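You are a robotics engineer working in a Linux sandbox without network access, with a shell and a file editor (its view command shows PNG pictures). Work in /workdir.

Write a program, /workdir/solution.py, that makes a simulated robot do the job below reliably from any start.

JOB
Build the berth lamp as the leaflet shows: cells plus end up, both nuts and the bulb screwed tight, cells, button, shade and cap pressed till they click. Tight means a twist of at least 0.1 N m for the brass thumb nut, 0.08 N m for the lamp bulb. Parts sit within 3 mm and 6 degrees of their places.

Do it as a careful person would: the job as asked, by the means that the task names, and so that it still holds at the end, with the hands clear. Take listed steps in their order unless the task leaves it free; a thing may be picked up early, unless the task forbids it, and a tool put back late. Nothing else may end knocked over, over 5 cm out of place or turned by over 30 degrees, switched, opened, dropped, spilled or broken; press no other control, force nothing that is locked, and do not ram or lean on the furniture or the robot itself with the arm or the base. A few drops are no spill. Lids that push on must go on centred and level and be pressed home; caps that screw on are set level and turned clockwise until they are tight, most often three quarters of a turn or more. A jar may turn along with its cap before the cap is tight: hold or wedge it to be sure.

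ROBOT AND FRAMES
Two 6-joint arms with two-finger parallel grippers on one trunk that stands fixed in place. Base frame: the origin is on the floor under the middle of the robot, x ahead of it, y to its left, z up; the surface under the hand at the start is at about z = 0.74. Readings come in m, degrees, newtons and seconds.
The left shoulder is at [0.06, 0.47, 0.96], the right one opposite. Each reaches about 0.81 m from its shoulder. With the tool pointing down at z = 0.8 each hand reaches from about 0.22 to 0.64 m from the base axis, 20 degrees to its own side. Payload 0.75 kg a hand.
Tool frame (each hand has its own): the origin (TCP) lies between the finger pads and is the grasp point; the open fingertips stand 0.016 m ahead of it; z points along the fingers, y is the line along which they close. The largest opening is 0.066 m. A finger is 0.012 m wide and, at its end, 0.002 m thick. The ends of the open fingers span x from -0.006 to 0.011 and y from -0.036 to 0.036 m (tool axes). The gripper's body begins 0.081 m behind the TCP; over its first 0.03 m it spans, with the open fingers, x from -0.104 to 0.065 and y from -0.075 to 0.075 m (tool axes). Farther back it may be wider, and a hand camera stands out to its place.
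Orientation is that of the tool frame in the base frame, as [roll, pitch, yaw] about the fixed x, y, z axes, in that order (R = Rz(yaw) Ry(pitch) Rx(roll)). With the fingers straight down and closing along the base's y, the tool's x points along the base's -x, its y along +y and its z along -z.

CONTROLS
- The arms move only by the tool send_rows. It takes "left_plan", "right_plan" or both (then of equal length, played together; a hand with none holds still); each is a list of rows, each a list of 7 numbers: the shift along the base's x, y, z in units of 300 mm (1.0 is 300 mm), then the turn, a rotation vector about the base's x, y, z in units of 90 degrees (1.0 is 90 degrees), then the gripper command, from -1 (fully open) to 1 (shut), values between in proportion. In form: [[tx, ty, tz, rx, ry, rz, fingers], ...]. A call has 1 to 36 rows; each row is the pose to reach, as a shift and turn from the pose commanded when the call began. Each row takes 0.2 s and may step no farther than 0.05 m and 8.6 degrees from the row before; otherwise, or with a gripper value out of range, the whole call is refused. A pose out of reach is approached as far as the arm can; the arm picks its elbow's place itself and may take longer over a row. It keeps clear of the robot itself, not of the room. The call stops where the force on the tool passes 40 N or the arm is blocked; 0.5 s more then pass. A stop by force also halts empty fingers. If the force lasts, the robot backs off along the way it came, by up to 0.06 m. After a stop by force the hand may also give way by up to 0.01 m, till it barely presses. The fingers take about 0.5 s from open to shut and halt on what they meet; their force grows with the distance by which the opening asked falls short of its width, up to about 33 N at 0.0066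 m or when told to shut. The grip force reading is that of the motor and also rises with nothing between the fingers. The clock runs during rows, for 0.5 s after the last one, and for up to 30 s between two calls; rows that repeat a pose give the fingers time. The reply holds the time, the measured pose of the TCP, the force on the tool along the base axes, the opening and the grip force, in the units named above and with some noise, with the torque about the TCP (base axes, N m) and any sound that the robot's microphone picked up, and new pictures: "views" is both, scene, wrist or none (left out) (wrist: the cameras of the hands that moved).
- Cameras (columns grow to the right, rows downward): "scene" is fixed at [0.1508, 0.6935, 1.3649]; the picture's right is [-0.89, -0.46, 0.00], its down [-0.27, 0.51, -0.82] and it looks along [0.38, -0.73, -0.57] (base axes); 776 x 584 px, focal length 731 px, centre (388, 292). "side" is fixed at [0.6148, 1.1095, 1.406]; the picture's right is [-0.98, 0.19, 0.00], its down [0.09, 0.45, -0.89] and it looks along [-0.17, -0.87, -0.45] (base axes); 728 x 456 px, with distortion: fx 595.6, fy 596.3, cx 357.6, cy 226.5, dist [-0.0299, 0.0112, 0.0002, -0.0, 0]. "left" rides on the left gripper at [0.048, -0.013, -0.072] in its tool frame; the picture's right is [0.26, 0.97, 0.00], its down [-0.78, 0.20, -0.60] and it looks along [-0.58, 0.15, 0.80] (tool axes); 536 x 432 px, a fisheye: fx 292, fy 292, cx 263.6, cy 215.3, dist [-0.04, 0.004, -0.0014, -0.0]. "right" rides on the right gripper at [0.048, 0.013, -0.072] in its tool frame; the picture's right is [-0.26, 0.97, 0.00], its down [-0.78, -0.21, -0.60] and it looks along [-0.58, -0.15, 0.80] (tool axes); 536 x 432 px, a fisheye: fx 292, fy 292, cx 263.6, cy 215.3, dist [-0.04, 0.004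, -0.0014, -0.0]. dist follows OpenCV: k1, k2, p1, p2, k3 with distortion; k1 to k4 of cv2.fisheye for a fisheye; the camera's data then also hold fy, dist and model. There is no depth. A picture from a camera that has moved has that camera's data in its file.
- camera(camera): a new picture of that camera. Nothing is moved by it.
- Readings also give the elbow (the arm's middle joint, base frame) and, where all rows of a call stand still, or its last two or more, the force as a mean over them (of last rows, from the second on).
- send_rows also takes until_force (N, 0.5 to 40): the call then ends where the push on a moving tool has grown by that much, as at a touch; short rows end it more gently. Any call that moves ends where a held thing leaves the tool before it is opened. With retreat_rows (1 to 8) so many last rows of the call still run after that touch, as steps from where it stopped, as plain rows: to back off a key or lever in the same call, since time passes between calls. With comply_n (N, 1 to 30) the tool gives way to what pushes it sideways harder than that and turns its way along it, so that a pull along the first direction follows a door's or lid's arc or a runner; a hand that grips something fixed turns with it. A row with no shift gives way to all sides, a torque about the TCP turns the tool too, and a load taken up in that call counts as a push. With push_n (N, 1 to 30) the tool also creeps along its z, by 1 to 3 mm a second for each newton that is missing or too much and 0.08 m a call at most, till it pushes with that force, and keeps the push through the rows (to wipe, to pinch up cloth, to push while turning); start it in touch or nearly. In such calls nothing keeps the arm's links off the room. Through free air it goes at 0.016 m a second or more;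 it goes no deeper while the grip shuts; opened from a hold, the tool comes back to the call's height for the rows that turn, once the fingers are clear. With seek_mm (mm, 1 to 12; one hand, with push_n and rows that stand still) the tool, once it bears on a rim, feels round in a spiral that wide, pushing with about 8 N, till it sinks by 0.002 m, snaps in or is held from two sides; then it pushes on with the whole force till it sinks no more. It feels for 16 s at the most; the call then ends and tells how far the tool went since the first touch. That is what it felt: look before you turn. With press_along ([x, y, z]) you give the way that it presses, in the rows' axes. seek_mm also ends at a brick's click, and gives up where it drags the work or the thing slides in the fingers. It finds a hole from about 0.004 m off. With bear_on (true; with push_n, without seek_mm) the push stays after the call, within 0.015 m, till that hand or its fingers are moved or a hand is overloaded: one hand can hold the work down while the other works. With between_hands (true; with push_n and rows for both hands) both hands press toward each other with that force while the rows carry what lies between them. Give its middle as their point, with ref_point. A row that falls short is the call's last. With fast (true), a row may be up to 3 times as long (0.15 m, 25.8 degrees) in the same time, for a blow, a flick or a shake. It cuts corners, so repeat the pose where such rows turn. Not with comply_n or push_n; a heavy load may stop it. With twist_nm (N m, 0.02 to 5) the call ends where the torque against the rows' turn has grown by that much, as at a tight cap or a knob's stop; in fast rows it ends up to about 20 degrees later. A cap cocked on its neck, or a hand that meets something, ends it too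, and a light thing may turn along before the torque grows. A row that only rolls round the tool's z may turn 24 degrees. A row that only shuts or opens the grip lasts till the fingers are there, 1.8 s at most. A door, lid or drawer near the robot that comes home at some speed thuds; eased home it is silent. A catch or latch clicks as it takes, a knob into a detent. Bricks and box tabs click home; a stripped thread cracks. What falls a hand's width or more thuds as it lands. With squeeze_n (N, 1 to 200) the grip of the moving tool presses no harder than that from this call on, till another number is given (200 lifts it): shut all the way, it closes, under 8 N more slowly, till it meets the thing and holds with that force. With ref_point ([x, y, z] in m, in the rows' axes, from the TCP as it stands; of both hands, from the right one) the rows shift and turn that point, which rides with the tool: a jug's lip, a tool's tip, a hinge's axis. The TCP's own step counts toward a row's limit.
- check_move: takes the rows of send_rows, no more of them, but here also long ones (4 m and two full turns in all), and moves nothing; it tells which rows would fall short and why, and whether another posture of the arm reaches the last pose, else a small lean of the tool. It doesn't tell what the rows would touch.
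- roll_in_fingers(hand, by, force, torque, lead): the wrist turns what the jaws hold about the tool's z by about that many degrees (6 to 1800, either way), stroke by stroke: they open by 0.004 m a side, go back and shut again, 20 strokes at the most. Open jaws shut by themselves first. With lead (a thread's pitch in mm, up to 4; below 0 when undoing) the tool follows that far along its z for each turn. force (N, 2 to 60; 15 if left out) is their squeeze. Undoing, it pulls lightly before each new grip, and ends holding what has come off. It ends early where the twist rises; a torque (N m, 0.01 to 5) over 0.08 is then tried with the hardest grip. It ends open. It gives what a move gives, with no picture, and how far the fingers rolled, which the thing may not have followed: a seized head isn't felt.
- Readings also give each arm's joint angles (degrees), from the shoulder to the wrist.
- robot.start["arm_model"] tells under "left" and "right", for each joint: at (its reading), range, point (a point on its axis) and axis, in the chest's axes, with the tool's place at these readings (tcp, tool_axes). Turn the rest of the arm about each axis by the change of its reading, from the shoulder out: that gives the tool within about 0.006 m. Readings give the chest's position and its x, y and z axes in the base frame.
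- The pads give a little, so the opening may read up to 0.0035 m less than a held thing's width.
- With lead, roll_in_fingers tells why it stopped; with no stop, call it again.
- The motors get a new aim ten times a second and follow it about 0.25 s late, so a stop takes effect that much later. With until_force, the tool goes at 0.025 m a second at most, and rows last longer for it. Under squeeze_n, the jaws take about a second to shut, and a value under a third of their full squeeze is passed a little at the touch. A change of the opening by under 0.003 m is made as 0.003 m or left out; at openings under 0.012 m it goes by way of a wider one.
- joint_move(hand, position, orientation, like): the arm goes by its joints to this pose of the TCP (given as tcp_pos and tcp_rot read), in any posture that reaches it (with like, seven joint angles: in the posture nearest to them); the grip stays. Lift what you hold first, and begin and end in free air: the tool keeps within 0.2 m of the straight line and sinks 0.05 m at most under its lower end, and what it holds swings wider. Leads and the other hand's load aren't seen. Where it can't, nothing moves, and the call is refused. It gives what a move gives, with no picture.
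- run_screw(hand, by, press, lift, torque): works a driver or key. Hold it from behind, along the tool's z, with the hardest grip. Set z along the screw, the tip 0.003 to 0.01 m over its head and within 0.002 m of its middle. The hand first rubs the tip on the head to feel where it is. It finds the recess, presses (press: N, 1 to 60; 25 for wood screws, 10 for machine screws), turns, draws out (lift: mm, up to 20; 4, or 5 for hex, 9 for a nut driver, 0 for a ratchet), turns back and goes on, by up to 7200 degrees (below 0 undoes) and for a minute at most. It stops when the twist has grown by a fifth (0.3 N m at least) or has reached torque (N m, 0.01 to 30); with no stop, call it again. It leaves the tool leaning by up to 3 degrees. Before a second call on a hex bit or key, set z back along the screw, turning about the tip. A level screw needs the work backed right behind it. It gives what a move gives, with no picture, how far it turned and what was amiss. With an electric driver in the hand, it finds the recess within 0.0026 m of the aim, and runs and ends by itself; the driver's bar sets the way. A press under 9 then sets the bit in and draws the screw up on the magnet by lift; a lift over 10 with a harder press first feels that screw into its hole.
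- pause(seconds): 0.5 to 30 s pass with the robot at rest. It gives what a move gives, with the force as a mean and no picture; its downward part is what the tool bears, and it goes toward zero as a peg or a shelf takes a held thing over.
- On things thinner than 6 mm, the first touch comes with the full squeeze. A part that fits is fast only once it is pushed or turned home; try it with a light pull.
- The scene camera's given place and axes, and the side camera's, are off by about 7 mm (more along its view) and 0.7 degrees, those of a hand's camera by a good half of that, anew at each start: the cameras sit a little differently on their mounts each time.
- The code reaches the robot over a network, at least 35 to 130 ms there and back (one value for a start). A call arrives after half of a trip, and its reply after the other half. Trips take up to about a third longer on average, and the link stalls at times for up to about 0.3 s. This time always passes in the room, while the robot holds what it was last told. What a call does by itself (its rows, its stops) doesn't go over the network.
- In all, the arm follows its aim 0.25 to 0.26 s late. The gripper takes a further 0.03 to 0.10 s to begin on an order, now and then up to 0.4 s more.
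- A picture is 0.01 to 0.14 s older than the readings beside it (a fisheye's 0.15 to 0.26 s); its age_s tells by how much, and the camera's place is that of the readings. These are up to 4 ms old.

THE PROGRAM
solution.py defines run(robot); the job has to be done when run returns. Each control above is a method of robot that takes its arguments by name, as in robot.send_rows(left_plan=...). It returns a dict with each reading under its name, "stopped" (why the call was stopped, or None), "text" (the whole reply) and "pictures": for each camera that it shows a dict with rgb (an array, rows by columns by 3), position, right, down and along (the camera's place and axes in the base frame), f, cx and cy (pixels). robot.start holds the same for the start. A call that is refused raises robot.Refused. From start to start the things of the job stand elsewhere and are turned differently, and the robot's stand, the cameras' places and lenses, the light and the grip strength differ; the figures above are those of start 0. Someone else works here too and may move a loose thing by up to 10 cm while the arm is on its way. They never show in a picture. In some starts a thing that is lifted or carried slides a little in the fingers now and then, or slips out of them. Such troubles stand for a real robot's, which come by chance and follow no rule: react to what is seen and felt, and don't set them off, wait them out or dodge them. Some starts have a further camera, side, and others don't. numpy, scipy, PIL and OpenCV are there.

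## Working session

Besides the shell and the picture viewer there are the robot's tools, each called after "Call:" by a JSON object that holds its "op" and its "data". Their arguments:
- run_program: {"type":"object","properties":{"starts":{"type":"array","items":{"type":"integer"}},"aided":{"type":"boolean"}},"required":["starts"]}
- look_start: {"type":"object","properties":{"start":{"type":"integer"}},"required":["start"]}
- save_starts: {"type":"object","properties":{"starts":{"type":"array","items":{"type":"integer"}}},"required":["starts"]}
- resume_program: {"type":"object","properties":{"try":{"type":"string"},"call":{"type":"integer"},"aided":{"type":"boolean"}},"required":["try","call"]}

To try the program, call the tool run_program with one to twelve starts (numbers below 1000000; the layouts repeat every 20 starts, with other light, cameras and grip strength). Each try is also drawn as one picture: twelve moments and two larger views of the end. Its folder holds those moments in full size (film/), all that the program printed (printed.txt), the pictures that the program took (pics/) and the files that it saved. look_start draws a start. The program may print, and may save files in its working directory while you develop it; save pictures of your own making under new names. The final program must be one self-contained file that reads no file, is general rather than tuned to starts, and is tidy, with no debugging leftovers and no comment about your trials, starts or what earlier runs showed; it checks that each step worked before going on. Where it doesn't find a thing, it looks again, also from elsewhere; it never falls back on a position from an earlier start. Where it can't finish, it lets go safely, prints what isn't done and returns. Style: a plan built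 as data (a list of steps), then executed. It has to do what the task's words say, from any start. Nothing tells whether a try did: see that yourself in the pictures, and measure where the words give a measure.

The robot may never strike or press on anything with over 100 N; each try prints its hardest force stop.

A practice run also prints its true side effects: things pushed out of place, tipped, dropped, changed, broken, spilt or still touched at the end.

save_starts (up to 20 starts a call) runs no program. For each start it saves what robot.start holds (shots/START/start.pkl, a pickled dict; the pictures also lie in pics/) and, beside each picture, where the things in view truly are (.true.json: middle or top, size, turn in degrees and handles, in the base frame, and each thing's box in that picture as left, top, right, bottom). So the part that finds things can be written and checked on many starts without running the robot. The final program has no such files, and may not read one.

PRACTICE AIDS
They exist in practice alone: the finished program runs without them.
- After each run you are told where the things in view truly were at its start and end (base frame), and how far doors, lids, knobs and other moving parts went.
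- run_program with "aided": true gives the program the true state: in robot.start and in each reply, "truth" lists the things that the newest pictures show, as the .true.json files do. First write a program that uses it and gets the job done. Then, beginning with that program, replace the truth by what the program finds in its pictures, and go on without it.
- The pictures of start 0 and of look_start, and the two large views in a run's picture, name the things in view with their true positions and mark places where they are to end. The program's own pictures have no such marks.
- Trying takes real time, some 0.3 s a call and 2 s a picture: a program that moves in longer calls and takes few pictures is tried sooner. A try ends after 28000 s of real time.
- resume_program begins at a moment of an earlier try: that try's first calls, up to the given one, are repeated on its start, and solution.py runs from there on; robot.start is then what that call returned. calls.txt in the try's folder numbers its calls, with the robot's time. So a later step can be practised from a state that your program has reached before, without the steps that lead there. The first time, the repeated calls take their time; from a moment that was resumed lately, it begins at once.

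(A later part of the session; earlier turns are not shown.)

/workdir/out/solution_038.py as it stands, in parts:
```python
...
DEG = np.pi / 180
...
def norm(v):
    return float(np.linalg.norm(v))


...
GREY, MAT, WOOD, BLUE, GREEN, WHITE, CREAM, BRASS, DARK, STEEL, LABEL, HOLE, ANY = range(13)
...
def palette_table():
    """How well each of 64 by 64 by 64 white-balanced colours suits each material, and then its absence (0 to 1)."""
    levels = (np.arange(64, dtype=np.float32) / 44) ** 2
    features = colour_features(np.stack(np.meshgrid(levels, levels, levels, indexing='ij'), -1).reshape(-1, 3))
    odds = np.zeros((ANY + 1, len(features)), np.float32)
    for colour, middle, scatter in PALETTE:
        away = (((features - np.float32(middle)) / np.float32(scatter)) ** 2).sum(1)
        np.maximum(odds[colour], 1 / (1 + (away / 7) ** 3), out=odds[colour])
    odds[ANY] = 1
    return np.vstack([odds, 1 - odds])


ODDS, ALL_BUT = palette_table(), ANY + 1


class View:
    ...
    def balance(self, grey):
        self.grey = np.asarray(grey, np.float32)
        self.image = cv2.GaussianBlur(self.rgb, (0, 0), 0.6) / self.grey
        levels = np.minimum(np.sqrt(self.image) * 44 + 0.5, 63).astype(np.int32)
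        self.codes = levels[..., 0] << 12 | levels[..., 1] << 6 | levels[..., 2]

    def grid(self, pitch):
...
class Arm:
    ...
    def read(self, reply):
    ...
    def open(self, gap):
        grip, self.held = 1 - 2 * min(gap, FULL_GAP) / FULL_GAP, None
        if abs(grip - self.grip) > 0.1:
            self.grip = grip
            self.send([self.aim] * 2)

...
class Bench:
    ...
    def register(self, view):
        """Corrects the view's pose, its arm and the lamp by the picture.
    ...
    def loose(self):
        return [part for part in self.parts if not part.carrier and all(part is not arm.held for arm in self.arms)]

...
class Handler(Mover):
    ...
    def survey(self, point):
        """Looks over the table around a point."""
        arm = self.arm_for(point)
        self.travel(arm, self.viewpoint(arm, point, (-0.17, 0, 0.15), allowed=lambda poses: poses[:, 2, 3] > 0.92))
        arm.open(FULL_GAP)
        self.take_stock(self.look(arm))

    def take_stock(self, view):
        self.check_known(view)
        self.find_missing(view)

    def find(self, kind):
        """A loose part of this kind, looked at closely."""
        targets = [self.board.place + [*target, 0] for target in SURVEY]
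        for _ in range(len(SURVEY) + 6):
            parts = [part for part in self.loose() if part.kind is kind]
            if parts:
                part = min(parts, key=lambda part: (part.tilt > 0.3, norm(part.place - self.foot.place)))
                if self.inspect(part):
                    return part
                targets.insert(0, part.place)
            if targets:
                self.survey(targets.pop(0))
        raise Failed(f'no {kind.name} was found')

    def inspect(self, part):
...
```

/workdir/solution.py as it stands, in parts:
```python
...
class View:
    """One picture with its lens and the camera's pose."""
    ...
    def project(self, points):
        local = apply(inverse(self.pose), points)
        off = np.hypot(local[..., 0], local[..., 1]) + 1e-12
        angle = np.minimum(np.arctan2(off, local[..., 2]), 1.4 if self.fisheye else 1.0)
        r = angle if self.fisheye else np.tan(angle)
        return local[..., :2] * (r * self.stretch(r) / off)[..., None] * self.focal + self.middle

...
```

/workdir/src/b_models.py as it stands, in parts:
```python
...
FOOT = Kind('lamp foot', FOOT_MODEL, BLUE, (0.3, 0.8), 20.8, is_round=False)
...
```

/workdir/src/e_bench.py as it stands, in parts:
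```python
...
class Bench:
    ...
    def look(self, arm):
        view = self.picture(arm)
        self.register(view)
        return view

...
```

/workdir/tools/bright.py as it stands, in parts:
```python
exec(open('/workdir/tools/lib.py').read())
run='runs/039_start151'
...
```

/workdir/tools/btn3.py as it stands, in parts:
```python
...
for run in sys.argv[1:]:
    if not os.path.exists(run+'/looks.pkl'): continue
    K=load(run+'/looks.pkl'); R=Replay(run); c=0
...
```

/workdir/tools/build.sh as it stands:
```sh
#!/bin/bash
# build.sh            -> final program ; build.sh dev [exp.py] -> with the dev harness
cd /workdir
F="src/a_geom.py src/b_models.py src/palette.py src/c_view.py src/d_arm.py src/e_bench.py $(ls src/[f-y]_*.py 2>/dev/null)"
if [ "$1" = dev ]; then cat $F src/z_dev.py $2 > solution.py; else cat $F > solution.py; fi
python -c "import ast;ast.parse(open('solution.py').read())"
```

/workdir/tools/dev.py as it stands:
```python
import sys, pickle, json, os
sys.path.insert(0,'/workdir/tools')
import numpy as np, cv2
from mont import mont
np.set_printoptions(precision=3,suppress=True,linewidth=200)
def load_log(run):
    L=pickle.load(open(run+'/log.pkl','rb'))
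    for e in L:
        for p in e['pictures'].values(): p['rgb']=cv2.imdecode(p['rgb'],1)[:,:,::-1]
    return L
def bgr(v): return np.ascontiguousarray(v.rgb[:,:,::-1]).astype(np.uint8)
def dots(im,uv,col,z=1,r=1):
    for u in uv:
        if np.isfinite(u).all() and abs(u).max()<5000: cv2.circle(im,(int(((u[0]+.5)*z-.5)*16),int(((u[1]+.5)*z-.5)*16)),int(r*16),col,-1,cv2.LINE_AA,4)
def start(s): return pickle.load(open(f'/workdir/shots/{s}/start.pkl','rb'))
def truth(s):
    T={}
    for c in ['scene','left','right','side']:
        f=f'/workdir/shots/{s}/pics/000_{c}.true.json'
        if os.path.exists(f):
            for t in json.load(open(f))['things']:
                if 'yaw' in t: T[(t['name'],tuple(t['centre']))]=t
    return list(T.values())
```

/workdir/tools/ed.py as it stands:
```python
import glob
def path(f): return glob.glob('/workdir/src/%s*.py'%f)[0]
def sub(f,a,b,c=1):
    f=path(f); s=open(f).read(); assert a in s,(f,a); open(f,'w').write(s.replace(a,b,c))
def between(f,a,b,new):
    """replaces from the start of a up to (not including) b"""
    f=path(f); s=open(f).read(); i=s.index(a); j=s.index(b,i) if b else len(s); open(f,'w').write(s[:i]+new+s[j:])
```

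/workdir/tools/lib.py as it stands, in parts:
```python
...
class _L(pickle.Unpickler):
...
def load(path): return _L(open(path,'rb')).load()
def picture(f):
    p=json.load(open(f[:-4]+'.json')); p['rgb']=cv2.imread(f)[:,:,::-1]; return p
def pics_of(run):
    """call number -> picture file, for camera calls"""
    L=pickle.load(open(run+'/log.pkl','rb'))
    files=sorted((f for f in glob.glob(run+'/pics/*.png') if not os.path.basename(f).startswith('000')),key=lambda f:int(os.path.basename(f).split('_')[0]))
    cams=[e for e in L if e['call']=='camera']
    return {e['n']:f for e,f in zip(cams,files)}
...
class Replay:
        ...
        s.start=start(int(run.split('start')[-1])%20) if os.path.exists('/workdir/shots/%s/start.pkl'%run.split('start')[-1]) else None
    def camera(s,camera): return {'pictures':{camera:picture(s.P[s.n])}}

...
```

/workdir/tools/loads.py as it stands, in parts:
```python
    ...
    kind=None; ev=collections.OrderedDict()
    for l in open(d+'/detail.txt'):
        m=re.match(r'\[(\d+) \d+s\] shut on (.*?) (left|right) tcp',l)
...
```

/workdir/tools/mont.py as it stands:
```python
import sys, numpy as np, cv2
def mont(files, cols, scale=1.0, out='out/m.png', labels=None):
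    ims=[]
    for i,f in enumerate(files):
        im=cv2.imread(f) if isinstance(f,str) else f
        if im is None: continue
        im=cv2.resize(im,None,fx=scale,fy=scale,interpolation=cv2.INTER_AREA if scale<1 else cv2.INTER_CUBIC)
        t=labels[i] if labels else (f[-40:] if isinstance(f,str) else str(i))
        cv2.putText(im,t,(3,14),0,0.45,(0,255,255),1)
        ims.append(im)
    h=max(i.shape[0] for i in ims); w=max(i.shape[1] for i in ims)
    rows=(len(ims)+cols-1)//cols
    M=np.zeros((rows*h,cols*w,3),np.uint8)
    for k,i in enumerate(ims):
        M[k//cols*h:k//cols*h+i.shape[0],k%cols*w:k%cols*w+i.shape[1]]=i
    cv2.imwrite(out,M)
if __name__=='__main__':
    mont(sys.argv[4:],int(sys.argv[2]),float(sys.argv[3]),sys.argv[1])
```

View /workdir/out/x.png

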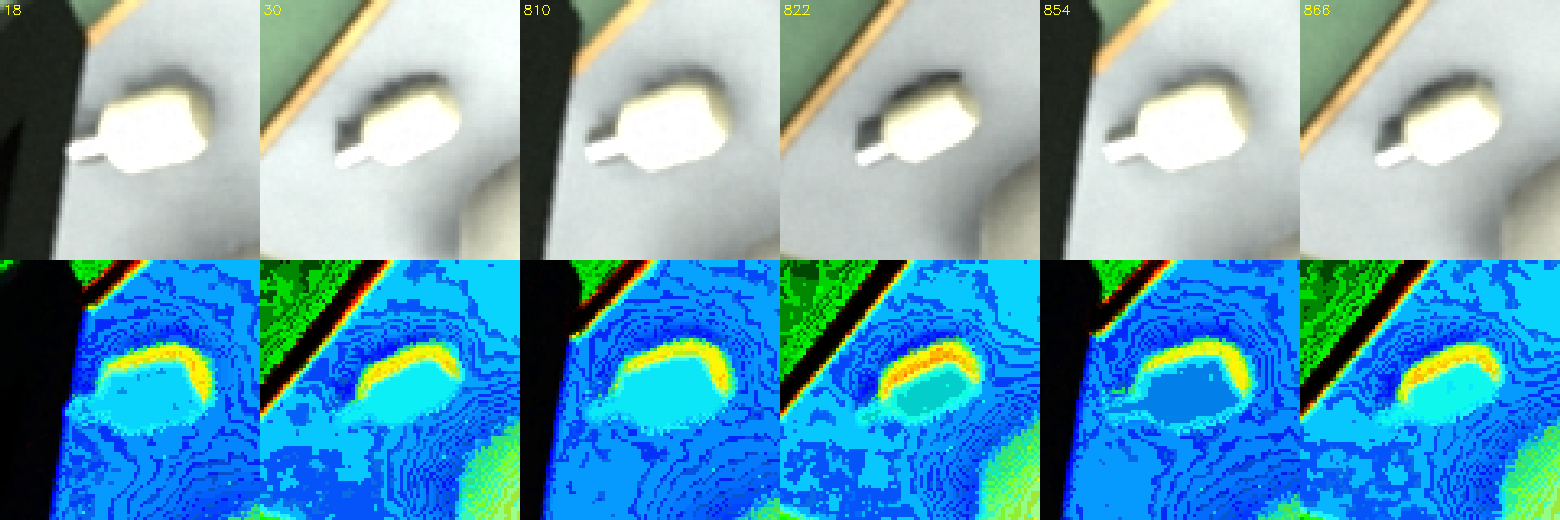

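```bash
cd /workdir; export OPENBLAS_NUM_THREADS=1; python - <<'E'
exec(open('/workdir/tools/ed.py').read())
sub('c','''    """How well each of 64 by 64 by 64 white-balanced colours suits each material, and then its absence (0 to 1)."""
''','''    """How well each of 64 by 64 by 64 white-balanced colours suits each material, and then its absence (0 to 1).

    The brightest colour stands for glare, which may be any pale material.
    """
''')
sub('c','''    odds[ANY] = 1
''','''    odds[[GREY, WHITE, CREAM, STEEL, LABEL], -1] = 0.3, 1, 1, 1, 1
    odds[ANY] = 1
''')
sub('c','''ODDS, ALL_BUT = palette_table(), ANY + 1
''','''ODDS, ALL_BUT = palette_table(), ANY + 1
GLARE = (250, 250, 230)
''')
sub('c','''        self.image = cv2.GaussianBlur(self.rgb, (0, 0), 0.6) / self.grey
        levels = np.minimum(np.sqrt(self.image) * 44 + 0.5, 63).astype(np.int32)
''','''        self.image = cv2.GaussianBlur(self.rgb, (0, 0), 0.6) / self.grey
        levels = np.minimum(np.sqrt(self.image) * 44 + 0.5, 63).astype(np.int32)
        levels[(self.image > GLARE / self.grey).all(-1)] = 63
''')
sub('g','''            if targets:
                self.survey(targets.pop(0))
''','''            if targets:
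                self.survey(targets.pop(0))
                self.vain.append(self.busy.tool)
''')
E
python tools/bright.py; cat > tools/glare_regress.py <<'E'
exec(open('/workdir/tools/lib.py').read())
import io, re
NEW=ODDS[:,-1].copy()
old_src=open('/workdir/out/solution_038.py').read(); G={}; exec(old_src,G); OLD=G['ODDS'][:,-1].copy()
for run in sys.argv[1:]:
    P=pics_of(run); L=load(run+'/looks.pkl')
    ns=sorted({int(m.group(1)) for l in open(run+'/detail.txt') if (m:=re.match(r'\[(\d+) \d+s\] (survey|inspect)',l))})
    done=0
    for n in ns:
        if n not in L: continue
        pic=picture(P[n]); glare=(pic['rgb']>(250,250,230)).all(-1).sum()
        if glare<60: continue
        res=[]
        for odds,th in ((OLD,(999,)*3),(NEW,(250,250,230))):
            ODDS[:,-1]=odds; GLARE=th
            b=_L(io.BytesIO(L[n][0])).load(); arm=[a for a in b.arms if a.side==L[n][1]][0]
            class R:
                def camera(s,camera): return {'pictures':{camera:pic}}
            b.robot=R(); v=b.picture(arm); f=b.register(v); b.take_stock(v)
            res.append((f.share,sorted((p.kind.name,*np.round(p.middle*1000).astype(int).tolist(),round(p.tilt/DEG)) for p in b.loose())))
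        (s0,a),(s1,c)=res; done+=1
        near=lambda p,Q: any(p[0]==q[0] and norm(np.subtract(p[1:4],q[1:4]))<5 and abs(p[4]-q[4])<15 for q in Q)
        da,dc=[p for p in a if not near(p,c)],[p for p in c if not near(p,a)]
        if da or dc or abs(s0-s1)>0.05: print(run[-3:],n,'glare',glare,'share %.2f %.2f'%(s0,s1),'old',da,'new',dc,flush=True)
    print(run,'looks',done,'of',len(ns),flush=True)
E
(timeout 420 python tools/glare_regress.py runs/036_start12[4-9] > /tmp/g1.txt 2>&1 &) ; timeout 420 python tools/glare_regress.py runs/036_start13[0-5] > /tmp/g2.txt 2>&1; sleep 5; cat /tmp/g1.txt /tmp/g2.txt | cut -c1-220
```

```text
18 share 0.73 grey [211.15 217.46 215.52] bulb [255. 255. 255.] [0.03 0.01 0.24] blob [7, 151, 155, 49] (array([ 0.55, -0.23,  0.76]), np.float64(0.6505382061004639))
30 share 0.77 grey [208.03 213.03 211.47] bulb [255. 255. 255.] [0.02 0.01 0.25] blob [6, 137] (array([ 0.55, -0.23,  0.76]), np.float64(0.5187943385197566))
810 share 0.70 grey [215.79 222.52 220.35] bulb [254. 254. 254.] [0.03 0.01 0.21] blob [7, 266] (array([ 0.55, -0.23,  0.76]), np.float64(0.591192877292633))
822 share 0.79 grey [174.52 179.48 177.39] bulb [255. 255. 255.] [0.03 0.01 0.42] blob [6] (array([ 0.55, -0.23,  0.76]), np.float64(0.7691644132137299))
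854 share 0.70 grey [222.31 228.85 226.71] bulb [254. 253. 254.] [0.03 0.01 0.19] blob [7, 153, 268, 181] (array([ 0.55, -0.23,  0.76]), np.float64(0.5371250377760993))
866 share 0.76 grey [192.14 197.1  195.15] bulb [255. 255. 255.] [0.02 0.01 0.33] blob [6] (array([ 0.55, -0.23,  0.76]), np.float64(0.4696009791814364))
runs/036_start124 looks 6 of 25
runs/036_start125 looks 10 of 25
runs/036_start126 looks 6 of 23
runs/036_start127 looks 7 of 21
runs/036_start128 looks 13 of 28
runs/036_start129 looks 5 of 29
runs/036_start130 looks 21 of 33
runs/036_start131 looks 0 of 25
runs/036_start132 looks 11 of 29
runs/036_start133 looks 3 of 26
runs/036_start134 looks 10 of 21
runs/036_start135 looks 8 of 37
```

```bash
cd /workdir; export OPENBLAS_NUM_THREADS=1; cat > /tmp/lv.py <<'E'
import glob,os,cv2,numpy as np
out=[]
for run in glob.glob('/workdir/runs/0[23][0-9]_start*'):
    fs=sorted(glob.glob(run+'/pics/*.png'),key=lambda f:int(os.path.basename(f).split('_')[0]))
    if len(fs)<100: continue
    for side in ('left','right'):
        f=[f for f in fs[:14] if f.endswith(side+'.png') and 17<=int(os.path.basename(f).split('_')[0])]
        if f:
            im=cv2.imread(f[0])[20:120,200:340]; out.append((int(np.median(im[...,1])),run.split('start')[-1],side))
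out=sorted(set(out)); print(len(out),out[:5],out[-8:],np.percentile([o[0] for o in out],[10,50,90]))
E
python /tmp/lv.py; cat > tools/gain_stress.py <<'E'
exec(open('/workdir/tools/lib.py').read())
import io, re, collections
for run in sys.argv[1:]:
    P=pics_of(run); L=load(run+'/looks.pkl')
    tags={int(m.group(1)):m.group(2) for l in open(run+'/detail.txt') if (m:=re.match(r'\[(\d+) \d+s\] (survey|inspect)',l))}
    ns=[n for n in sorted(tags) if n in L and tags[n]=='survey'][:4]
    seen={}
    for level in (0,235,85):
        found=[]
        for n in ns:
            b=_L(io.BytesIO(L[n][0])).load(); arm=[a for a in b.arms if a.side==L[n][1]][0]; pic=picture(P[n])
            class R:
                def camera(s,camera): return {'pictures':{camera:pic}}
            b.robot=R(); b.picture(arm)
            if level:
                g=level/arm.grey[1]; pic['rgb']=np.clip(pic['rgb']*g,0,255).round(); arm.grey=arm.grey*g
            b.parts=[p for p in b.parts if p.kind is FOOT]
            v=b.look(arm); b.take_stock(v); found+=[(p.kind.name,p.middle) for p in b.parts]
        uniq=[]
        for k,m in found:
            if not any(k==k2 and norm(m-m2)<0.015 for k2,m2 in uniq): uniq.append((k,m))
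        seen[level]=uniq
    for level in (235,85):
        d=lambda A,B:[(k,np.round(m[:2]*1000).astype(int).tolist()) for k,m in A if not any(k==k2 and norm(m-m2)<0.015 for k2,m2 in B)]
        print(run[-3:],level,'of',len(seen[0]),'lost',d(seen[0],seen[level]),'extra',d(seen[level],seen[0]),flush=True)
E
(timeout 330 python tools/gain_stress.py runs/036_start12[4-9] > /tmp/g1.txt 2>&1 &) ; timeout 330 python tools/gain_stress.py runs/036_start13[0-5] > /tmp/g2.txt 2>&1; sleep 15; cat /tmp/g1.txt /tmp/g2.txt | cut -c1-200
```

```text
191 [(22, '63', 'left'), (79, '62', 'right'), (82, '13', 'right'), (83, '11', 'right'), (85, '146', 'right')] [(149, '48', 'left'), (151, '138', 'left'), (152, '139', 'left'), (153, '147', 'left'), (153, '63', 'right'), (154, '150', 'left'), (156, '66', 'left'), (170, '151', 'right')] [ 95. 113. 138.]
124 235 of 11 lost [('lamp shade', [609, -162])] extra []
124 85 of 11 lost [] extra []
125 235 of 9 lost [] extra [('thumb nut', [465, -91])]
125 85 of 9 lost [] extra []
126 235 of 10 lost [] extra [('thumb nut', [484, -208])]
126 85 of 10 lost [] extra []
127 235 of 9 lost [('lamp shade', [626, -146])] extra [('thumb nut', [479, -97])]
127 85 of 9 lost [] extra []
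130 235 of 10 lost [('lamp shade', [619, -241]), ('lamp bulb', [498, -250])] extra [('thumb nut', [480, -183])]
130 85 of 10 lost [] extra []
131 235 of 10 lost [] extra []
131 85 of 10 lost [] extra []
132 235 of 10 lost [] extra []
132 85 of 10 lost [] extra []
133 235 of 12 lost [('lamp shade', [632, -192])] extra [('thumb nut', [484, -93])]
133 85 of 12 lost [('lamp shade', [632, -192])] extra []
```

```bash
cd /workdir; export OPENBLAS_NUM_THREADS=1; pkill -f gain_stress; tools/build.sh; awk 'length>120' solution.py | wc -l; diff out/solution_038.py solution.py; cp -r src out/src_bak_040; cp solution.py out/solution_040.py; (timeout 400 python tools/fake.py 11 2>&1 | tail -5); cmp solution.py out/solution_040.py && echo same
```

```text
0
488c488,491
<     """How well each of 64 by 64 by 64 white-balanced colours suits each material, and then its absence (0 to 1)."""
---
>     """How well each of 64 by 64 by 64 white-balanced colours suits each material, and then its absence (0 to 1).
> 
>     The brightest colour stands for glare, which may be any pale material.
>     """
494a498
>     odds[[GREY, WHITE, CREAM, STEEL, LABEL], -1] = 0.3, 1, 1, 1, 1
499a504
> GLARE = (250, 250, 230)
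520a526
>         levels[(self.image > GLARE / self.grey).all(-1)] = 63
1834a1841
>                 self.vain.append(self.busy.tool)
The lamp is built.
fake time 1035, pictures 127, real 96
same
```

Call:
{"op": "run_program", "data": {"starts": [151,160,161,162,163,164,165,166,168,169,171,175]}}

```text
start 151: the program ran to its end; ended at 1867 s after 1072 calls; force stops 0; side effects: none; picture: runs/040_start151/film.png
truly, at the start (base frame, m): contact plate middle [0.593, 0.19, 0.76], turned -78.0 degrees; green cell middle [0.47, 0.323, 0.759], turned -83.0 degrees; green cell middle [0.473, 0.19, 0.78], turned -90.0 degrees; green cell middle [0.367, 0.135, 0.747], turned 138.0 degrees; brass thumb nut middle [0.41, 0.285, 0.749], turned -85.0 degrees; brass thumb nut middle [0.695, 0.302, 0.752], turned 8.0 degrees; lamp bulb middle [0.547, -0.234, 0.765], turned -111.0 degrees; dimmer button middle [0.406, -0.255, 0.75], turned 108.0 degrees; lamp shade middle [0.566, -0.119, 0.815], turned 89.0 degrees; shade cap middle [0.443, -0.311, 0.75], turned 17.0 degrees; lamp foot middle [0.533, 0.03, 0.789], turned -90.0 degrees; lamp parts board middle [0.553, 0.03, 0.753], turned -90.0 degrees
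truly, at the end (base frame, m): contact plate middle [0.338, 0.02, 0.808], turned -92.0 degrees; green cell middle [0.312, 0.022, 0.773], turned 109.0 degrees; green cell middle [0.364, 0.02, 0.773], turned -73.0 degrees; green cell middle [0.338, 0.021, 0.773], turned -105.0 degrees; brass thumb nut middle [0.339, 0.061, 0.814], turned 169.0 degrees; brass thumb nut middle [0.336, -0.019, 0.814], turned -131.0 degrees; lamp bulb middle [0.338, 0.02, 0.831], turned 20.0 degrees; dimmer button middle [0.261, 0.024, 0.766], turned 129.0 degrees; lamp shade middle [0.338, 0.021, 0.821], turned 155.0 degrees; shade cap middle [0.338, 0.021, 0.885], turned 154.0 degrees
While fitting the right nut: the thumb nut slipped out of the fingers.
The lamp is built.

start 160: the program ran to its end; ended at 1621 s after 987 calls; force stops 0; side effects: none; picture: runs/040_start160/film.png
truly, at the start (base frame, m): contact plate middle [0.593, 0.14, 0.76], turned -78.0 degrees; green cell middle [0.498, 0.324, 0.747], turned -95.0 degrees; green cell middle [0.473, 0.14, 0.78], turned -90.0 degrees; green cell middle [0.375, 0.057, 0.747], turned 47.0 degrees; brass thumb nut middle [0.436, 0.301, 0.749], turned 21.0 degrees; brass thumb nut middle [0.56, 0.246, 0.761], turned -124.0 degrees; lamp bulb middle [0.416, -0.329, 0.752], turned 140.0 degrees; dimmer button middle [0.415, -0.153, 0.748], turned 69.0 degrees; lamp shade middle [0.598, -0.17, 0.815], turned -90.0 degrees; shade cap middle [0.44, -0.256, 0.762], turned 103.0 degrees; lamp foot middle [0.533, -0.02, 0.789], turned -90.0 degrees; lamp parts board middle [0.553, -0.02, 0.753], turned -90.0 degrees
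truly, at the end (base frame, m): contact plate middle [0.321, 0.021, 0.808], turned -92.0 degrees; green cell middle [0.295, 0.022, 0.773], turned 103.0 degrees; green cell middle [0.347, 0.02, 0.773], turned -52.0 degrees; green cell middle [0.321, 0.021, 0.773], turned -106.0 degrees; brass thumb nut middle [0.322, 0.061, 0.814], turned 163.0 degrees; brass thumb nut middle [0.32, -0.019, 0.814], turned 176.0 degrees; lamp bulb middle [0.321, 0.021, 0.831], turned -153.0 degrees; dimmer button middle [0.244, 0.023, 0.766], turned -112.0 degrees; lamp shade middle [0.321, 0.021, 0.821], turned -121.0 degrees; shade cap middle [0.321, 0.021, 0.885], turned 72.0 degrees
While fitting the left nut: the hand did not get down to the thumb nut.
The lamp is built.

start 161: the program ran to its end; ended at 1805 s after 1071 calls; force stops 0; side effects: none; picture: runs/040_start161/film.png
truly, at the start (base frame, m): contact plate middle [0.593, 0.19, 0.76], turned -78.0 degrees; green cell middle [0.526, 0.288, 0.759], turned -2.0 degrees; green cell middle [0.473, 0.19, 0.78], turned -90.0 degrees; green cell middle [0.411, 0.092, 0.747], turned -158.0 degrees; brass thumb nut middle [0.454, 0.366, 0.749], turned 154.0 degrees; brass thumb nut middle [0.659, 0.306, 0.761], turned -163.0 degrees; lamp bulb middle [0.45, -0.225, 0.764], turned 133.0 degrees; dimmer button middle [0.394, -0.165, 0.748], turned 81.0 degrees; lamp shade middle [0.598, -0.12, 0.815], turned -90.0 degrees; shade cap middle [0.463, -0.302, 0.75], turned 94.0 degrees; lamp foot middle [0.533, 0.03, 0.789], turned -90.0 degrees; lamp parts board middle [0.553, 0.03, 0.753], turned -90.0 degrees
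truly, at the end (base frame, m): contact plate middle [0.31, 0.022, 0.808], turned -95.0 degrees; green cell middle [0.284, 0.025, 0.773], turned 82.0 degrees; green cell middle [0.31, 0.023, 0.773], turned 8.0 degrees; green cell middle [0.336, 0.021, 0.773], turned -164.0 degrees; brass thumb nut middle [0.314, 0.063, 0.814], turned 158.0 degrees; brass thumb nut middle [0.307, -0.017, 0.814], turned -167.0 degrees; lamp bulb middle [0.31, 0.022, 0.831], turned 94.0 degrees; dimmer button middle [0.234, 0.029, 0.766], turned 104.0 degrees; lamp shade middle [0.31, 0.023, 0.821], turned -102.0 degrees; shade cap middle [0.31, 0.023, 0.885], turned -116.0 degrees
The lamp is built.

start 162: the program ran to its end; ended at 1719 s after 1053 calls; force stops 0; side effects: none; picture: runs/040_start162/film.png
truly, at the start (base frame, m): contact plate middle [0.593, 0.19, 0.76], turned -78.0 degrees; green cell middle [0.48, 0.397, 0.747], turned -57.0 degrees; green cell middle [0.41, 0.185, 0.747], turned 3.0 degrees; green cell middle [0.396, 0.139, 0.747], turned -52.0 degrees; brass thumb nut middle [0.474, 0.296, 0.761], turned -70.0 degrees; brass thumb nut middle [0.571, 0.314, 0.761], turned -29.0 degrees; lamp bulb middle [0.545, -0.315, 0.752], turned -8.0 degrees; dimmer button middle [0.39, -0.205, 0.748], turned -180.0 degrees; lamp shade middle [0.598, -0.12, 0.815], turned -90.0 degrees; shade cap middle [0.434, -0.113, 0.762], turned 62.0 degrees; lamp foot middle [0.533, 0.03, 0.789], turned -90.0 degrees; lamp parts board middle [0.553, 0.03, 0.753], turned -90.0 degrees
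truly, at the end (base frame, m): contact plate middle [0.324, 0.02, 0.808], turned -98.0 degrees; green cell middle [0.298, 0.024, 0.773], turned 169.0 degrees; green cell middle [0.324, 0.021, 0.773], turned 70.0 degrees; green cell middle [0.35, 0.018, 0.773], turned 79.0 degrees; brass thumb nut middle [0.329, 0.061, 0.814], turned -180.0 degrees; brass thumb nut middle [0.319, -0.019, 0.814], turned 116.0 degrees; lamp bulb middle [0.324, 0.02, 0.831], turned 38.0 degrees; dimmer button middle [0.248, 0.031, 0.766], turned 170.0 degrees; lamp shade middle [0.324, 0.021, 0.821], turned 3.0 degrees; shade cap middle [0.324, 0.021, 0.885], turned 114.0 degrees
The lamp is built.

start 163: the program ran to its end; ended at 1708 s after 1031 calls; force stops 0; side effects: none; picture: runs/040_start163/film.png
truly, at the start (base frame, m): contact plate middle [0.593, 0.14, 0.76], turned -78.0 degrees; green cell middle [0.489, 0.31, 0.747], turned 8.0 degrees; green cell middle [0.473, 0.14, 0.78], turned -90.0 degrees; green cell middle [0.4, 0.017, 0.747], turned -92.0 degrees; brass thumb nut middle [0.439, 0.267, 0.761], turned -37.0 degrees; brass thumb nut middle [0.617, 0.255, 0.761], turned 55.0 degrees; lamp bulb middle [0.574, -0.299, 0.764], turned -58.0 degrees; dimmer button middle [0.52, -0.374, 0.748], turned 57.0 degrees; lamp shade middle [0.635, -0.186, 0.815], turned 179.0 degrees; shade cap middle [0.465, -0.332, 0.759], turned 96.0 degrees; lamp foot middle [0.533, -0.02, 0.789], turned -90.0 degrees; lamp parts board middle [0.553, -0.02, 0.753], turned -90.0 degrees
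truly, at the end (base frame, m): contact plate middle [0.329, 0.005, 0.808], turned -97.0 degrees; green cell middle [0.303, 0.01, 0.773], turned 98.0 degrees; green cell middle [0.355, 0.003, 0.773], turned -137.0 degrees; green cell middle [0.329, 0.006, 0.773], turned -91.0 degrees; brass thumb nut middle [0.334, 0.046, 0.814], turned 147.0 degrees; brass thumb nut middle [0.324, -0.033, 0.814], turned 148.0 degrees; lamp bulb middle [0.329, 0.005, 0.831], turned 66.0 degrees; dimmer button middle [0.252, 0.016, 0.766], turned -110.0 degrees; lamp shade middle [0.329, 0.006, 0.821], turned 167.0 degrees; shade cap middle [0.329, 0.006, 0.885], turned -179.0 degrees
The lamp is built.

start 164: the program ran to its end; ended at 1942 s after 1218 calls; force stops 0; side effects: none; picture: runs/040_start164/film.png
truly, at the start (base frame, m): contact plate middle [0.593, 0.19, 0.76], turned -78.0 degrees; green cell middle [0.462, 0.257, 0.759], turned 63.0 degrees; green cell middle [0.5, 0.18, 0.759], turned 5.0 degrees; green cell middle [0.511, 0.125, 0.759], turned 61.0 degrees; brass thumb nut middle [0.525, 0.346, 0.752], turned 84.0 degrees; brass thumb nut middle [0.589, 0.377, 0.749], turned -96.0 degrees; lamp bulb middle [0.404, -0.206, 0.752], turned 72.0 degrees; dimmer button middle [0.433, -0.288, 0.748], turned 130.0 degrees; lamp shade middle [0.599, -0.161, 0.815], turned 165.0 degrees; shade cap middle [0.396, -0.091, 0.75], turned -9.0 degrees; lamp foot middle [0.533, 0.03, 0.789], turned -90.0 degrees; lamp parts board middle [0.553, 0.03, 0.753], turned -90.0 degrees; red t-shirt middle [0.676, 0.488, 0.784], its own corners (two of the hem, then the upper outer ends) [[0.77, 0.496, 0.743], [0.665, 0.469, 0.742], [0.756, 0.617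, 0.752], [0.745, 0.428, 0.741]], the middle of its top edge [0.565, 0.52, 0.745], 12% lying open; lamp leaflet middle [0.818, 0.119, 0.873], turned -87.0 degrees
truly, at the end (base frame, m): contact plate middle [0.333, 0.025, 0.808], turned -94.0 degrees; green cell middle [0.307, 0.027, 0.773], turned -90.0 degrees; green cell middle [0.333, 0.026, 0.773], turned 53.0 degrees; green cell middle [0.359, 0.024, 0.773], turned 36.0 degrees; brass thumb nut middle [0.335, 0.066, 0.814], turned -112.0 degrees; brass thumb nut middle [0.33, -0.014, 0.814], turned -57.0 degrees; lamp bulb middle [0.333, 0.025, 0.831], turned 91.0 degrees; dimmer button middle [0.256, 0.031, 0.766], turned -109.0 degrees; lamp shade middle [0.333, 0.026, 0.821], turned -90.0 degrees; shade cap middle [0.333, 0.026, 0.885], turned 67.0 degrees
While fitting the middle cell: the hand did not get down to the cell.
While fitting the shade: the shade did not go in.
The lamp is built.

start 165: the program ran to its end; ended at 1664 s after 1012 calls; force stops 0; side effects: none; picture: runs/040_start165/film.png
truly, at the start (base frame, m): contact plate middle [0.593, 0.19, 0.76], turned -78.0 degrees; green cell middle [0.503, 0.271, 0.759], turned -66.0 degrees; green cell middle [0.473, 0.19, 0.78], turned -90.0 degrees; green cell middle [0.382, 0.077, 0.747], turned -105.0 degrees; brass thumb nut middle [0.456, 0.345, 0.752], turned 110.0 degrees; brass thumb nut middle [0.66, 0.328, 0.761], turned -45.0 degrees; lamp bulb middle [0.618, -0.347, 0.753], turned -55.0 degrees; dimmer button middle [0.391, -0.08, 0.748], turned -28.0 degrees; lamp shade middle [0.58, -0.149, 0.815], turned -104.0 degrees; shade cap middle [0.457, -0.24, 0.762], turned -34.0 degrees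; lamp foot middle [0.533, 0.03, 0.789], turned -90.0 degrees; lamp parts board middle [0.553, 0.03, 0.753], turned -90.0 degrees
truly, at the end (base frame, m): contact plate middle [0.333, 0.019, 0.808], turned -92.0 degrees; green cell middle [0.306, 0.02, 0.773], turned 99.0 degrees; green cell middle [0.332, 0.019, 0.773], turned -38.0 degrees; green cell middle [0.358, 0.018, 0.773], turned -133.0 degrees; brass thumb nut middle [0.334, 0.059, 0.814], turned -95.0 degrees; brass thumb nut middle [0.331, -0.021, 0.814], turned 131.0 degrees; lamp bulb middle [0.333, 0.019, 0.831], turned 42.0 degrees; dimmer button middle [0.255, 0.022, 0.766], turned -138.0 degrees; lamp shade middle [0.332, 0.019, 0.821], turned -136.0 degrees; shade cap middle [0.332, 0.019, 0.885], turned 104.0 degrees
The lamp is built.

start 166: the program ran to its end; ended at 1795 s after 1030 calls; force stops 0; side effects: none; picture: runs/040_start166/film.png
truly, at the start (base frame, m): contact plate middle [0.593, 0.09, 0.76], turned -78.0 degrees; green cell middle [0.493, 0.273, 0.747], turned -16.0 degrees; green cell middle [0.392, 0.08, 0.747], turned 101.0 degrees; green cell middle [0.405, -0.032, 0.747], turned 45.0 degrees; brass thumb nut middle [0.449, 0.219, 0.761], turned 23.0 degrees; brass thumb nut middle [0.629, 0.194, 0.761], turned -43.0 degrees; lamp bulb middle [0.512, -0.287, 0.764], turned -27.0 degrees; dimmer button middle [0.54, -0.333, 0.76], turned -33.0 degrees; lamp shade middle [0.598, -0.22, 0.815], turned -90.0 degrees; shade cap middle [0.525, -0.386, 0.758], turned 0.0 degrees; lamp foot middle [0.533, -0.07, 0.789], turned -90.0 degrees; lamp parts board middle [0.553, -0.07, 0.753], turned -90.0 degrees; red t-shirt middle [0.676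, 0.388, 0.784], its own corners (two of the hem, then the upper outer ends) [[0.77, 0.396, 0.743], [0.665, 0.369, 0.742], [0.756, 0.517, 0.752], [0.745, 0.328, 0.741]], the middle of its top edge [0.566, 0.42, 0.745], 12% lying open
truly, at the end (base frame, m): contact plate middle [0.325, 0.021, 0.808], turned -92.0 degrees; green cell middle [0.298, 0.022, 0.774], turned 158.0 degrees; green cell middle [0.35, 0.02, 0.773], turned 155.0 degrees; green cell middle [0.324, 0.021, 0.773], turned -102.0 degrees; brass thumb nut middle [0.326, 0.061, 0.814], turned -101.0 degrees; brass thumb nut middle [0.323, -0.019, 0.814], turned -156.0 degrees; lamp bulb middle [0.325, 0.021, 0.831], turned -45.0 degrees; dimmer button middle [0.247, 0.024, 0.766], turned 131.0 degrees; lamp shade middle [0.324, 0.021, 0.821], turned -110.0 degrees; shade cap middle [0.324, 0.021, 0.885], turned 103.0 degrees; red tape gun middle [0.457, 0.669, 0.769], turned 10.0 degrees; red t-shirt middle [0.676, 0.388, 0.784], its own corners (two of the hem, then the upper outer ends) [[0.77, 0.396, 0.743], [0.665, 0.369, 0.742], [0.756, 0.517, 0.752], [0.745, 0.328, 0.741]], the middle of its top edge [0.566, 0.42, 0.745], 12% lying open
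While fitting the near cell: the cell is no longer where it was.
The lamp is built.

start 168: the program ran to its end; ended at 1861 s after 1080 calls; force stops 0; side effects: none; picture: runs/040_start168/film.png
truly, at the start (base frame, m): contact plate middle [0.593, 0.14, 0.76], turned -78.0 degrees; green cell middle [0.492, 0.303, 0.747], turned -96.0 degrees; green cell middle [0.405, 0.114, 0.753], turned 143.0 degrees; green cell middle [0.383, 0.008, 0.747], turned -137.0 degrees; brass thumb nut middle [0.411, 0.282, 0.752], turned 156.0 degrees; brass thumb nut middle [0.563, 0.244, 0.761], turned -97.0 degrees; lamp bulb middle [0.4, -0.14, 0.752], turned -161.0 degrees; dimmer button middle [0.504, -0.354, 0.748], turned 77.0 degrees; lamp shade middle [0.604, -0.192, 0.815], turned 8.0 degrees; shade cap middle [0.433, -0.194, 0.762], turned 87.0 degrees; lamp foot middle [0.533, -0.02, 0.789], turned -90.0 degrees; lamp parts board middle [0.553, -0.02, 0.753], turned -90.0 degrees
truly, at the end (base frame, m): contact plate middle [0.338, 0.022, 0.808], turned -95.0 degrees; green cell middle [0.311, 0.024, 0.774], turned 163.0 degrees; green cell middle [0.337, 0.022, 0.773], turned -45.0 degrees; green cell middle [0.363, 0.02, 0.773], turned -99.0 degrees; brass thumb nut middle [0.334, -0.017, 0.814], turned 155.0 degrees; brass thumb nut middle [0.34, 0.062, 0.814], turned 130.0 degrees; lamp bulb middle [0.338, 0.022, 0.831], turned -70.0 degrees; dimmer button middle [0.26, 0.028, 0.766], turned -138.0 degrees; lamp shade middle [0.337, 0.022, 0.821], turned -17.0 degrees; shade cap middle [0.337, 0.022, 0.885], turned 142.0 degrees; red tape gun middle [0.457, 0.719, 0.769], turned 10.0 degrees
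While fitting the left nut: the thumb nut is no longer where it was.
While fitting the left nut: the thumb nut slipped out of the fingers.
The lamp is built.

start 169: the program ran to its end; ended at 1638 s after 989 calls; force stops 0; side effects: none; picture: runs/040_start169/film.png
truly, at the start (base frame, m): contact plate middle [0.593, 0.19, 0.76], turned -78.0 degrees; green cell middle [0.494, 0.28, 0.759], turned -89.0 degrees; green cell middle [0.473, 0.19, 0.78], turned -90.0 degrees; green cell middle [0.448, 0.126, 0.759], turned 79.0 degrees; brass thumb nut middle [0.504, 0.237, 0.761], turned -88.0 degrees; brass thumb nut middle [0.623, 0.317, 0.761], turned -103.0 degrees; lamp bulb middle [0.466, -0.313, 0.752], turned 100.0 degrees; dimmer button middle [0.379, -0.136, 0.748], turned 141.0 degrees; lamp shade middle [0.598, -0.12, 0.815], turned -90.0 degrees; shade cap middle [0.387, -0.221, 0.75], turned 175.0 degrees; lamp foot middle [0.533, 0.03, 0.789], turned -90.0 degrees; lamp parts board middle [0.553, 0.03, 0.753], turned -90.0 degrees
truly, at the end (base frame, m): contact plate middle [0.324, 0.012, 0.808], turned -83.0 degrees; green cell middle [0.299, 0.01, 0.773], turned 126.0 degrees; green cell middle [0.35, 0.016, 0.773], turned -84.0 degrees; green cell middle [0.324, 0.013, 0.773], turned 57.0 degrees; brass thumb nut middle [0.32, 0.053, 0.814], turned 113.0 degrees; brass thumb nut middle [0.328, -0.027, 0.814], turned 151.0 degrees; lamp bulb middle [0.324, 0.012, 0.831], turned -90.0 degrees; dimmer button middle [0.248, 0.005, 0.766], turned 172.0 degrees; lamp shade middle [0.324, 0.013, 0.821], turned -134.0 degrees; shade cap middle [0.324, 0.013, 0.885], turned -5.0 degrees
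The lamp is built.

start 171: the program ran to its end; ended at 1870 s after 1096 calls; force stops 0; side effects: none; picture: runs/040_start171/film.png
truly, at the start (base frame, m): contact plate middle [0.593, 0.19, 0.76], turned -78.0 degrees; green cell middle [0.47, 0.323, 0.759], turned -83.0 degrees; green cell middle [0.473, 0.19, 0.78], turned -90.0 degrees; green cell middle [0.367, 0.135, 0.747], turned 137.0 degrees; brass thumb nut middle [0.41, 0.285, 0.749], turned -85.0 degrees; brass thumb nut middle [0.695, 0.302, 0.752], turned 8.0 degrees; lamp bulb middle [0.547, -0.234, 0.765], turned -111.0 degrees; dimmer button middle [0.406, -0.255, 0.75], turned 108.0 degrees; lamp shade middle [0.566, -0.119, 0.815], turned 89.0 degrees; shade cap middle [0.443, -0.311, 0.75], turned 17.0 degrees; lamp foot middle [0.533, 0.03, 0.789], turned -90.0 degrees; lamp parts board middle [0.553, 0.03, 0.753], turned -90.0 degrees
truly, at the end (base frame, m): contact plate middle [0.325, 0.025, 0.808], turned -98.0 degrees; green cell middle [0.298, 0.03, 0.773], turned -82.0 degrees; green cell middle [0.35, 0.022, 0.774], turned -106.0 degrees; green cell middle [0.324, 0.026, 0.773], turned -102.0 degrees; brass thumb nut middle [0.33, 0.066, 0.814], turned 176.0 degrees; brass thumb nut middle [0.318, -0.013, 0.814], turned 14.0 degrees; lamp bulb middle [0.325, 0.025, 0.831], turned 50.0 degrees; dimmer button middle [0.248, 0.037, 0.766], turned 19.0 degrees; lamp shade middle [0.324, 0.026, 0.821], turned 48.0 degrees; shade cap middle [0.324, 0.026, 0.885], turned -41.0 degrees
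While fitting the left nut: the hand did not get down to the thumb nut.
The lamp is built.

start 175: the program ran to its end; ended at 1997 s after 1192 calls; force stops 0; side effects: none; picture: runs/040_start175/film.png
truly, at the start (base frame, m): contact plate middle [0.643, 0.14, 0.76], turned -78.0 degrees; green cell middle [0.52, 0.268, 0.759], turned -2.0 degrees; green cell middle [0.523, 0.14, 0.78], turned -90.0 degrees; green cell middle [0.438, -0.011, 0.747], turned 16.0 degrees; brass thumb nut middle [0.539, 0.212, 0.761], turned -33.0 degrees; brass thumb nut middle [0.61, 0.228, 0.761], turned -83.0 degrees; lamp bulb middle [0.625, -0.301, 0.765], turned -72.0 degrees; dimmer button middle [0.529, -0.366, 0.748], turned 23.0 degrees; lamp shade middle [0.66, -0.185, 0.815], turned 178.0 degrees; shade cap middle [0.444, -0.101, 0.75], turned -93.0 degrees; lamp foot middle [0.583, -0.02, 0.789], turned -90.0 degrees; lamp parts board middle [0.603, -0.02, 0.753], turned -90.0 degrees
truly, at the end (base frame, m): contact plate middle [0.323, 0.007, 0.808], turned -91.0 degrees; green cell middle [0.296, 0.009, 0.773], turned 36.0 degrees; green cell middle [0.348, 0.007, 0.773], turned -7.0 degrees; green cell middle [0.322, 0.008, 0.773], turned -151.0 degrees; brass thumb nut middle [0.323, 0.048, 0.814], turned 155.0 degrees; brass thumb nut middle [0.321, -0.032, 0.814], turned -2.0 degrees; lamp bulb middle [0.323, 0.007, 0.831], turned -62.0 degrees; dimmer button middle [0.245, 0.01, 0.766], turned -148.0 degrees; lamp shade middle [0.322, 0.008, 0.821], turned -144.0 degrees; shade cap middle [0.322, 0.008, 0.885], turned -134.0 degrees
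While fitting the near cell: the cell is no longer where it was.
The lamp is built.
```

```bash
cd /workdir; export OPENBLAS_NUM_THREADS=1; cmp solution.py runs/040_start175/solution.py && echo same; cat > /tmp/a.py <<'E'
exec(open('/workdir/tools/lib.py').read())
# the last picture at the lamp before the plate first shows in the fingers
ims=[];lab=[];ends=[];elab=[]
for run in sorted(glob.glob('runs/040_start1*')):
    fs=sorted((f for f in glob.glob(run+'/pics/*.png') if f.endswith(('left.png','right.png')) and not os.path.basename(f).startswith('000')),key=lambda f:int(os.path.basename(f).split('_')[0]))
    pos=np.array([json.load(open(f[:-4]+'.json'))['position'] for f in fs])
    at=(np.linalg.norm(pos[:,:2]-[0.33,0.02],axis=1)<0.085)&(pos[:,2]<0.95)
    def green(f):
        im=cv2.imread(f)[120:300,200:340].astype(float)+4
        return ((im[...,1]>1.55*im[...,2])&(im[...,1]>1.3*im[...,0])).mean()
    first=next(k for k in range(len(fs)) if at[k] and green(fs[k])>0.15)
    k=first
    while at[k]: k-=1
    while not at[k]: k-=1
    v=View(picture(fs[k])); c=v.project(np.array([0.33,0.02,0.8])).astype(int); r=135
    im=cv2.copyMakeBorder(cv2.imread(fs[k]),200,200,200,200,cv2.BORDER_CONSTANT)[c[1]+200-r:c[1]+200+r,c[0]+200-r:c[0]+200+r]
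    ims.append(cv2.resize((255*(im/255.)**0.7).astype(np.uint8),(330,330),interpolation=cv2.INTER_CUBIC)); lab.append(run[-3:]+' '+os.path.basename(fs[k]))
    film=cv2.imread(run+'/film.png'); ends.append(cv2.resize(film[600:1000,54:586],(330,248))); elab.append(run[-3:])
mont(ims,4,1.0,'out/cells.png',lab); mont(ends,4,1.0,'out/ends.png',elab)
E
python /tmp/a.py
```

```text
sameTraceback (most recent call last):
  File "/tmp/a.py", line 17, in <module>
    ims.append(cv2.resize((255*(im/255.)**0.7).astype(np.uint8),(330,330),interpolation=cv2.INTER_CUBIC)); lab.append(run[-3:]+' '+os.path.basename(fs[k]))
               ~~~~~~~~~~^^^^^^^^^^^^^^^^^^^^^^^^^^^^^^^^^^^^^^^^^^^^^^^^^^^^^^^^^^^^^^^^^^^^^^^^^^^^^^^
cv2.error: OpenCV(4.12.0) /io/opencv/modules/imgproc/src/resize.cpp:4208: error: (-215:Assertion failed) !ssize.empty() in function 'resize'
```

View /workdir/out/cells.png

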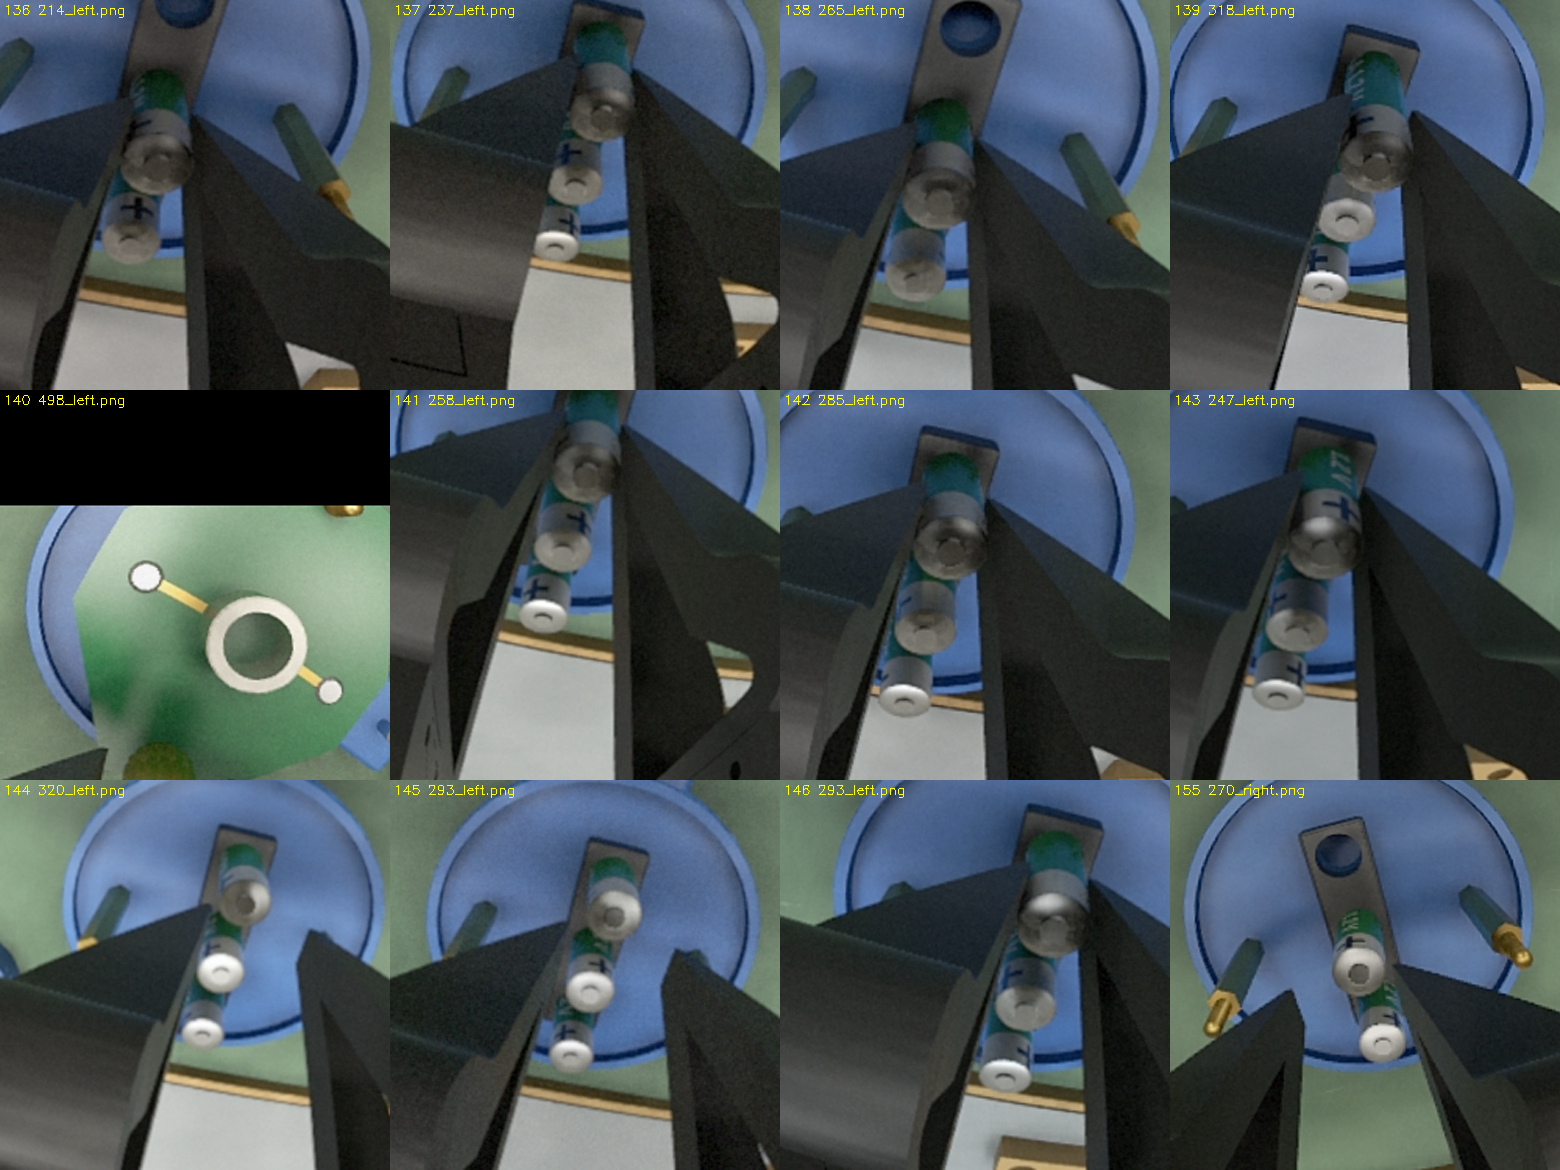

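View /workdir/out/ends.png

```text
The path /workdir/out/ends.png does not exist. Please provide a valid path.
```

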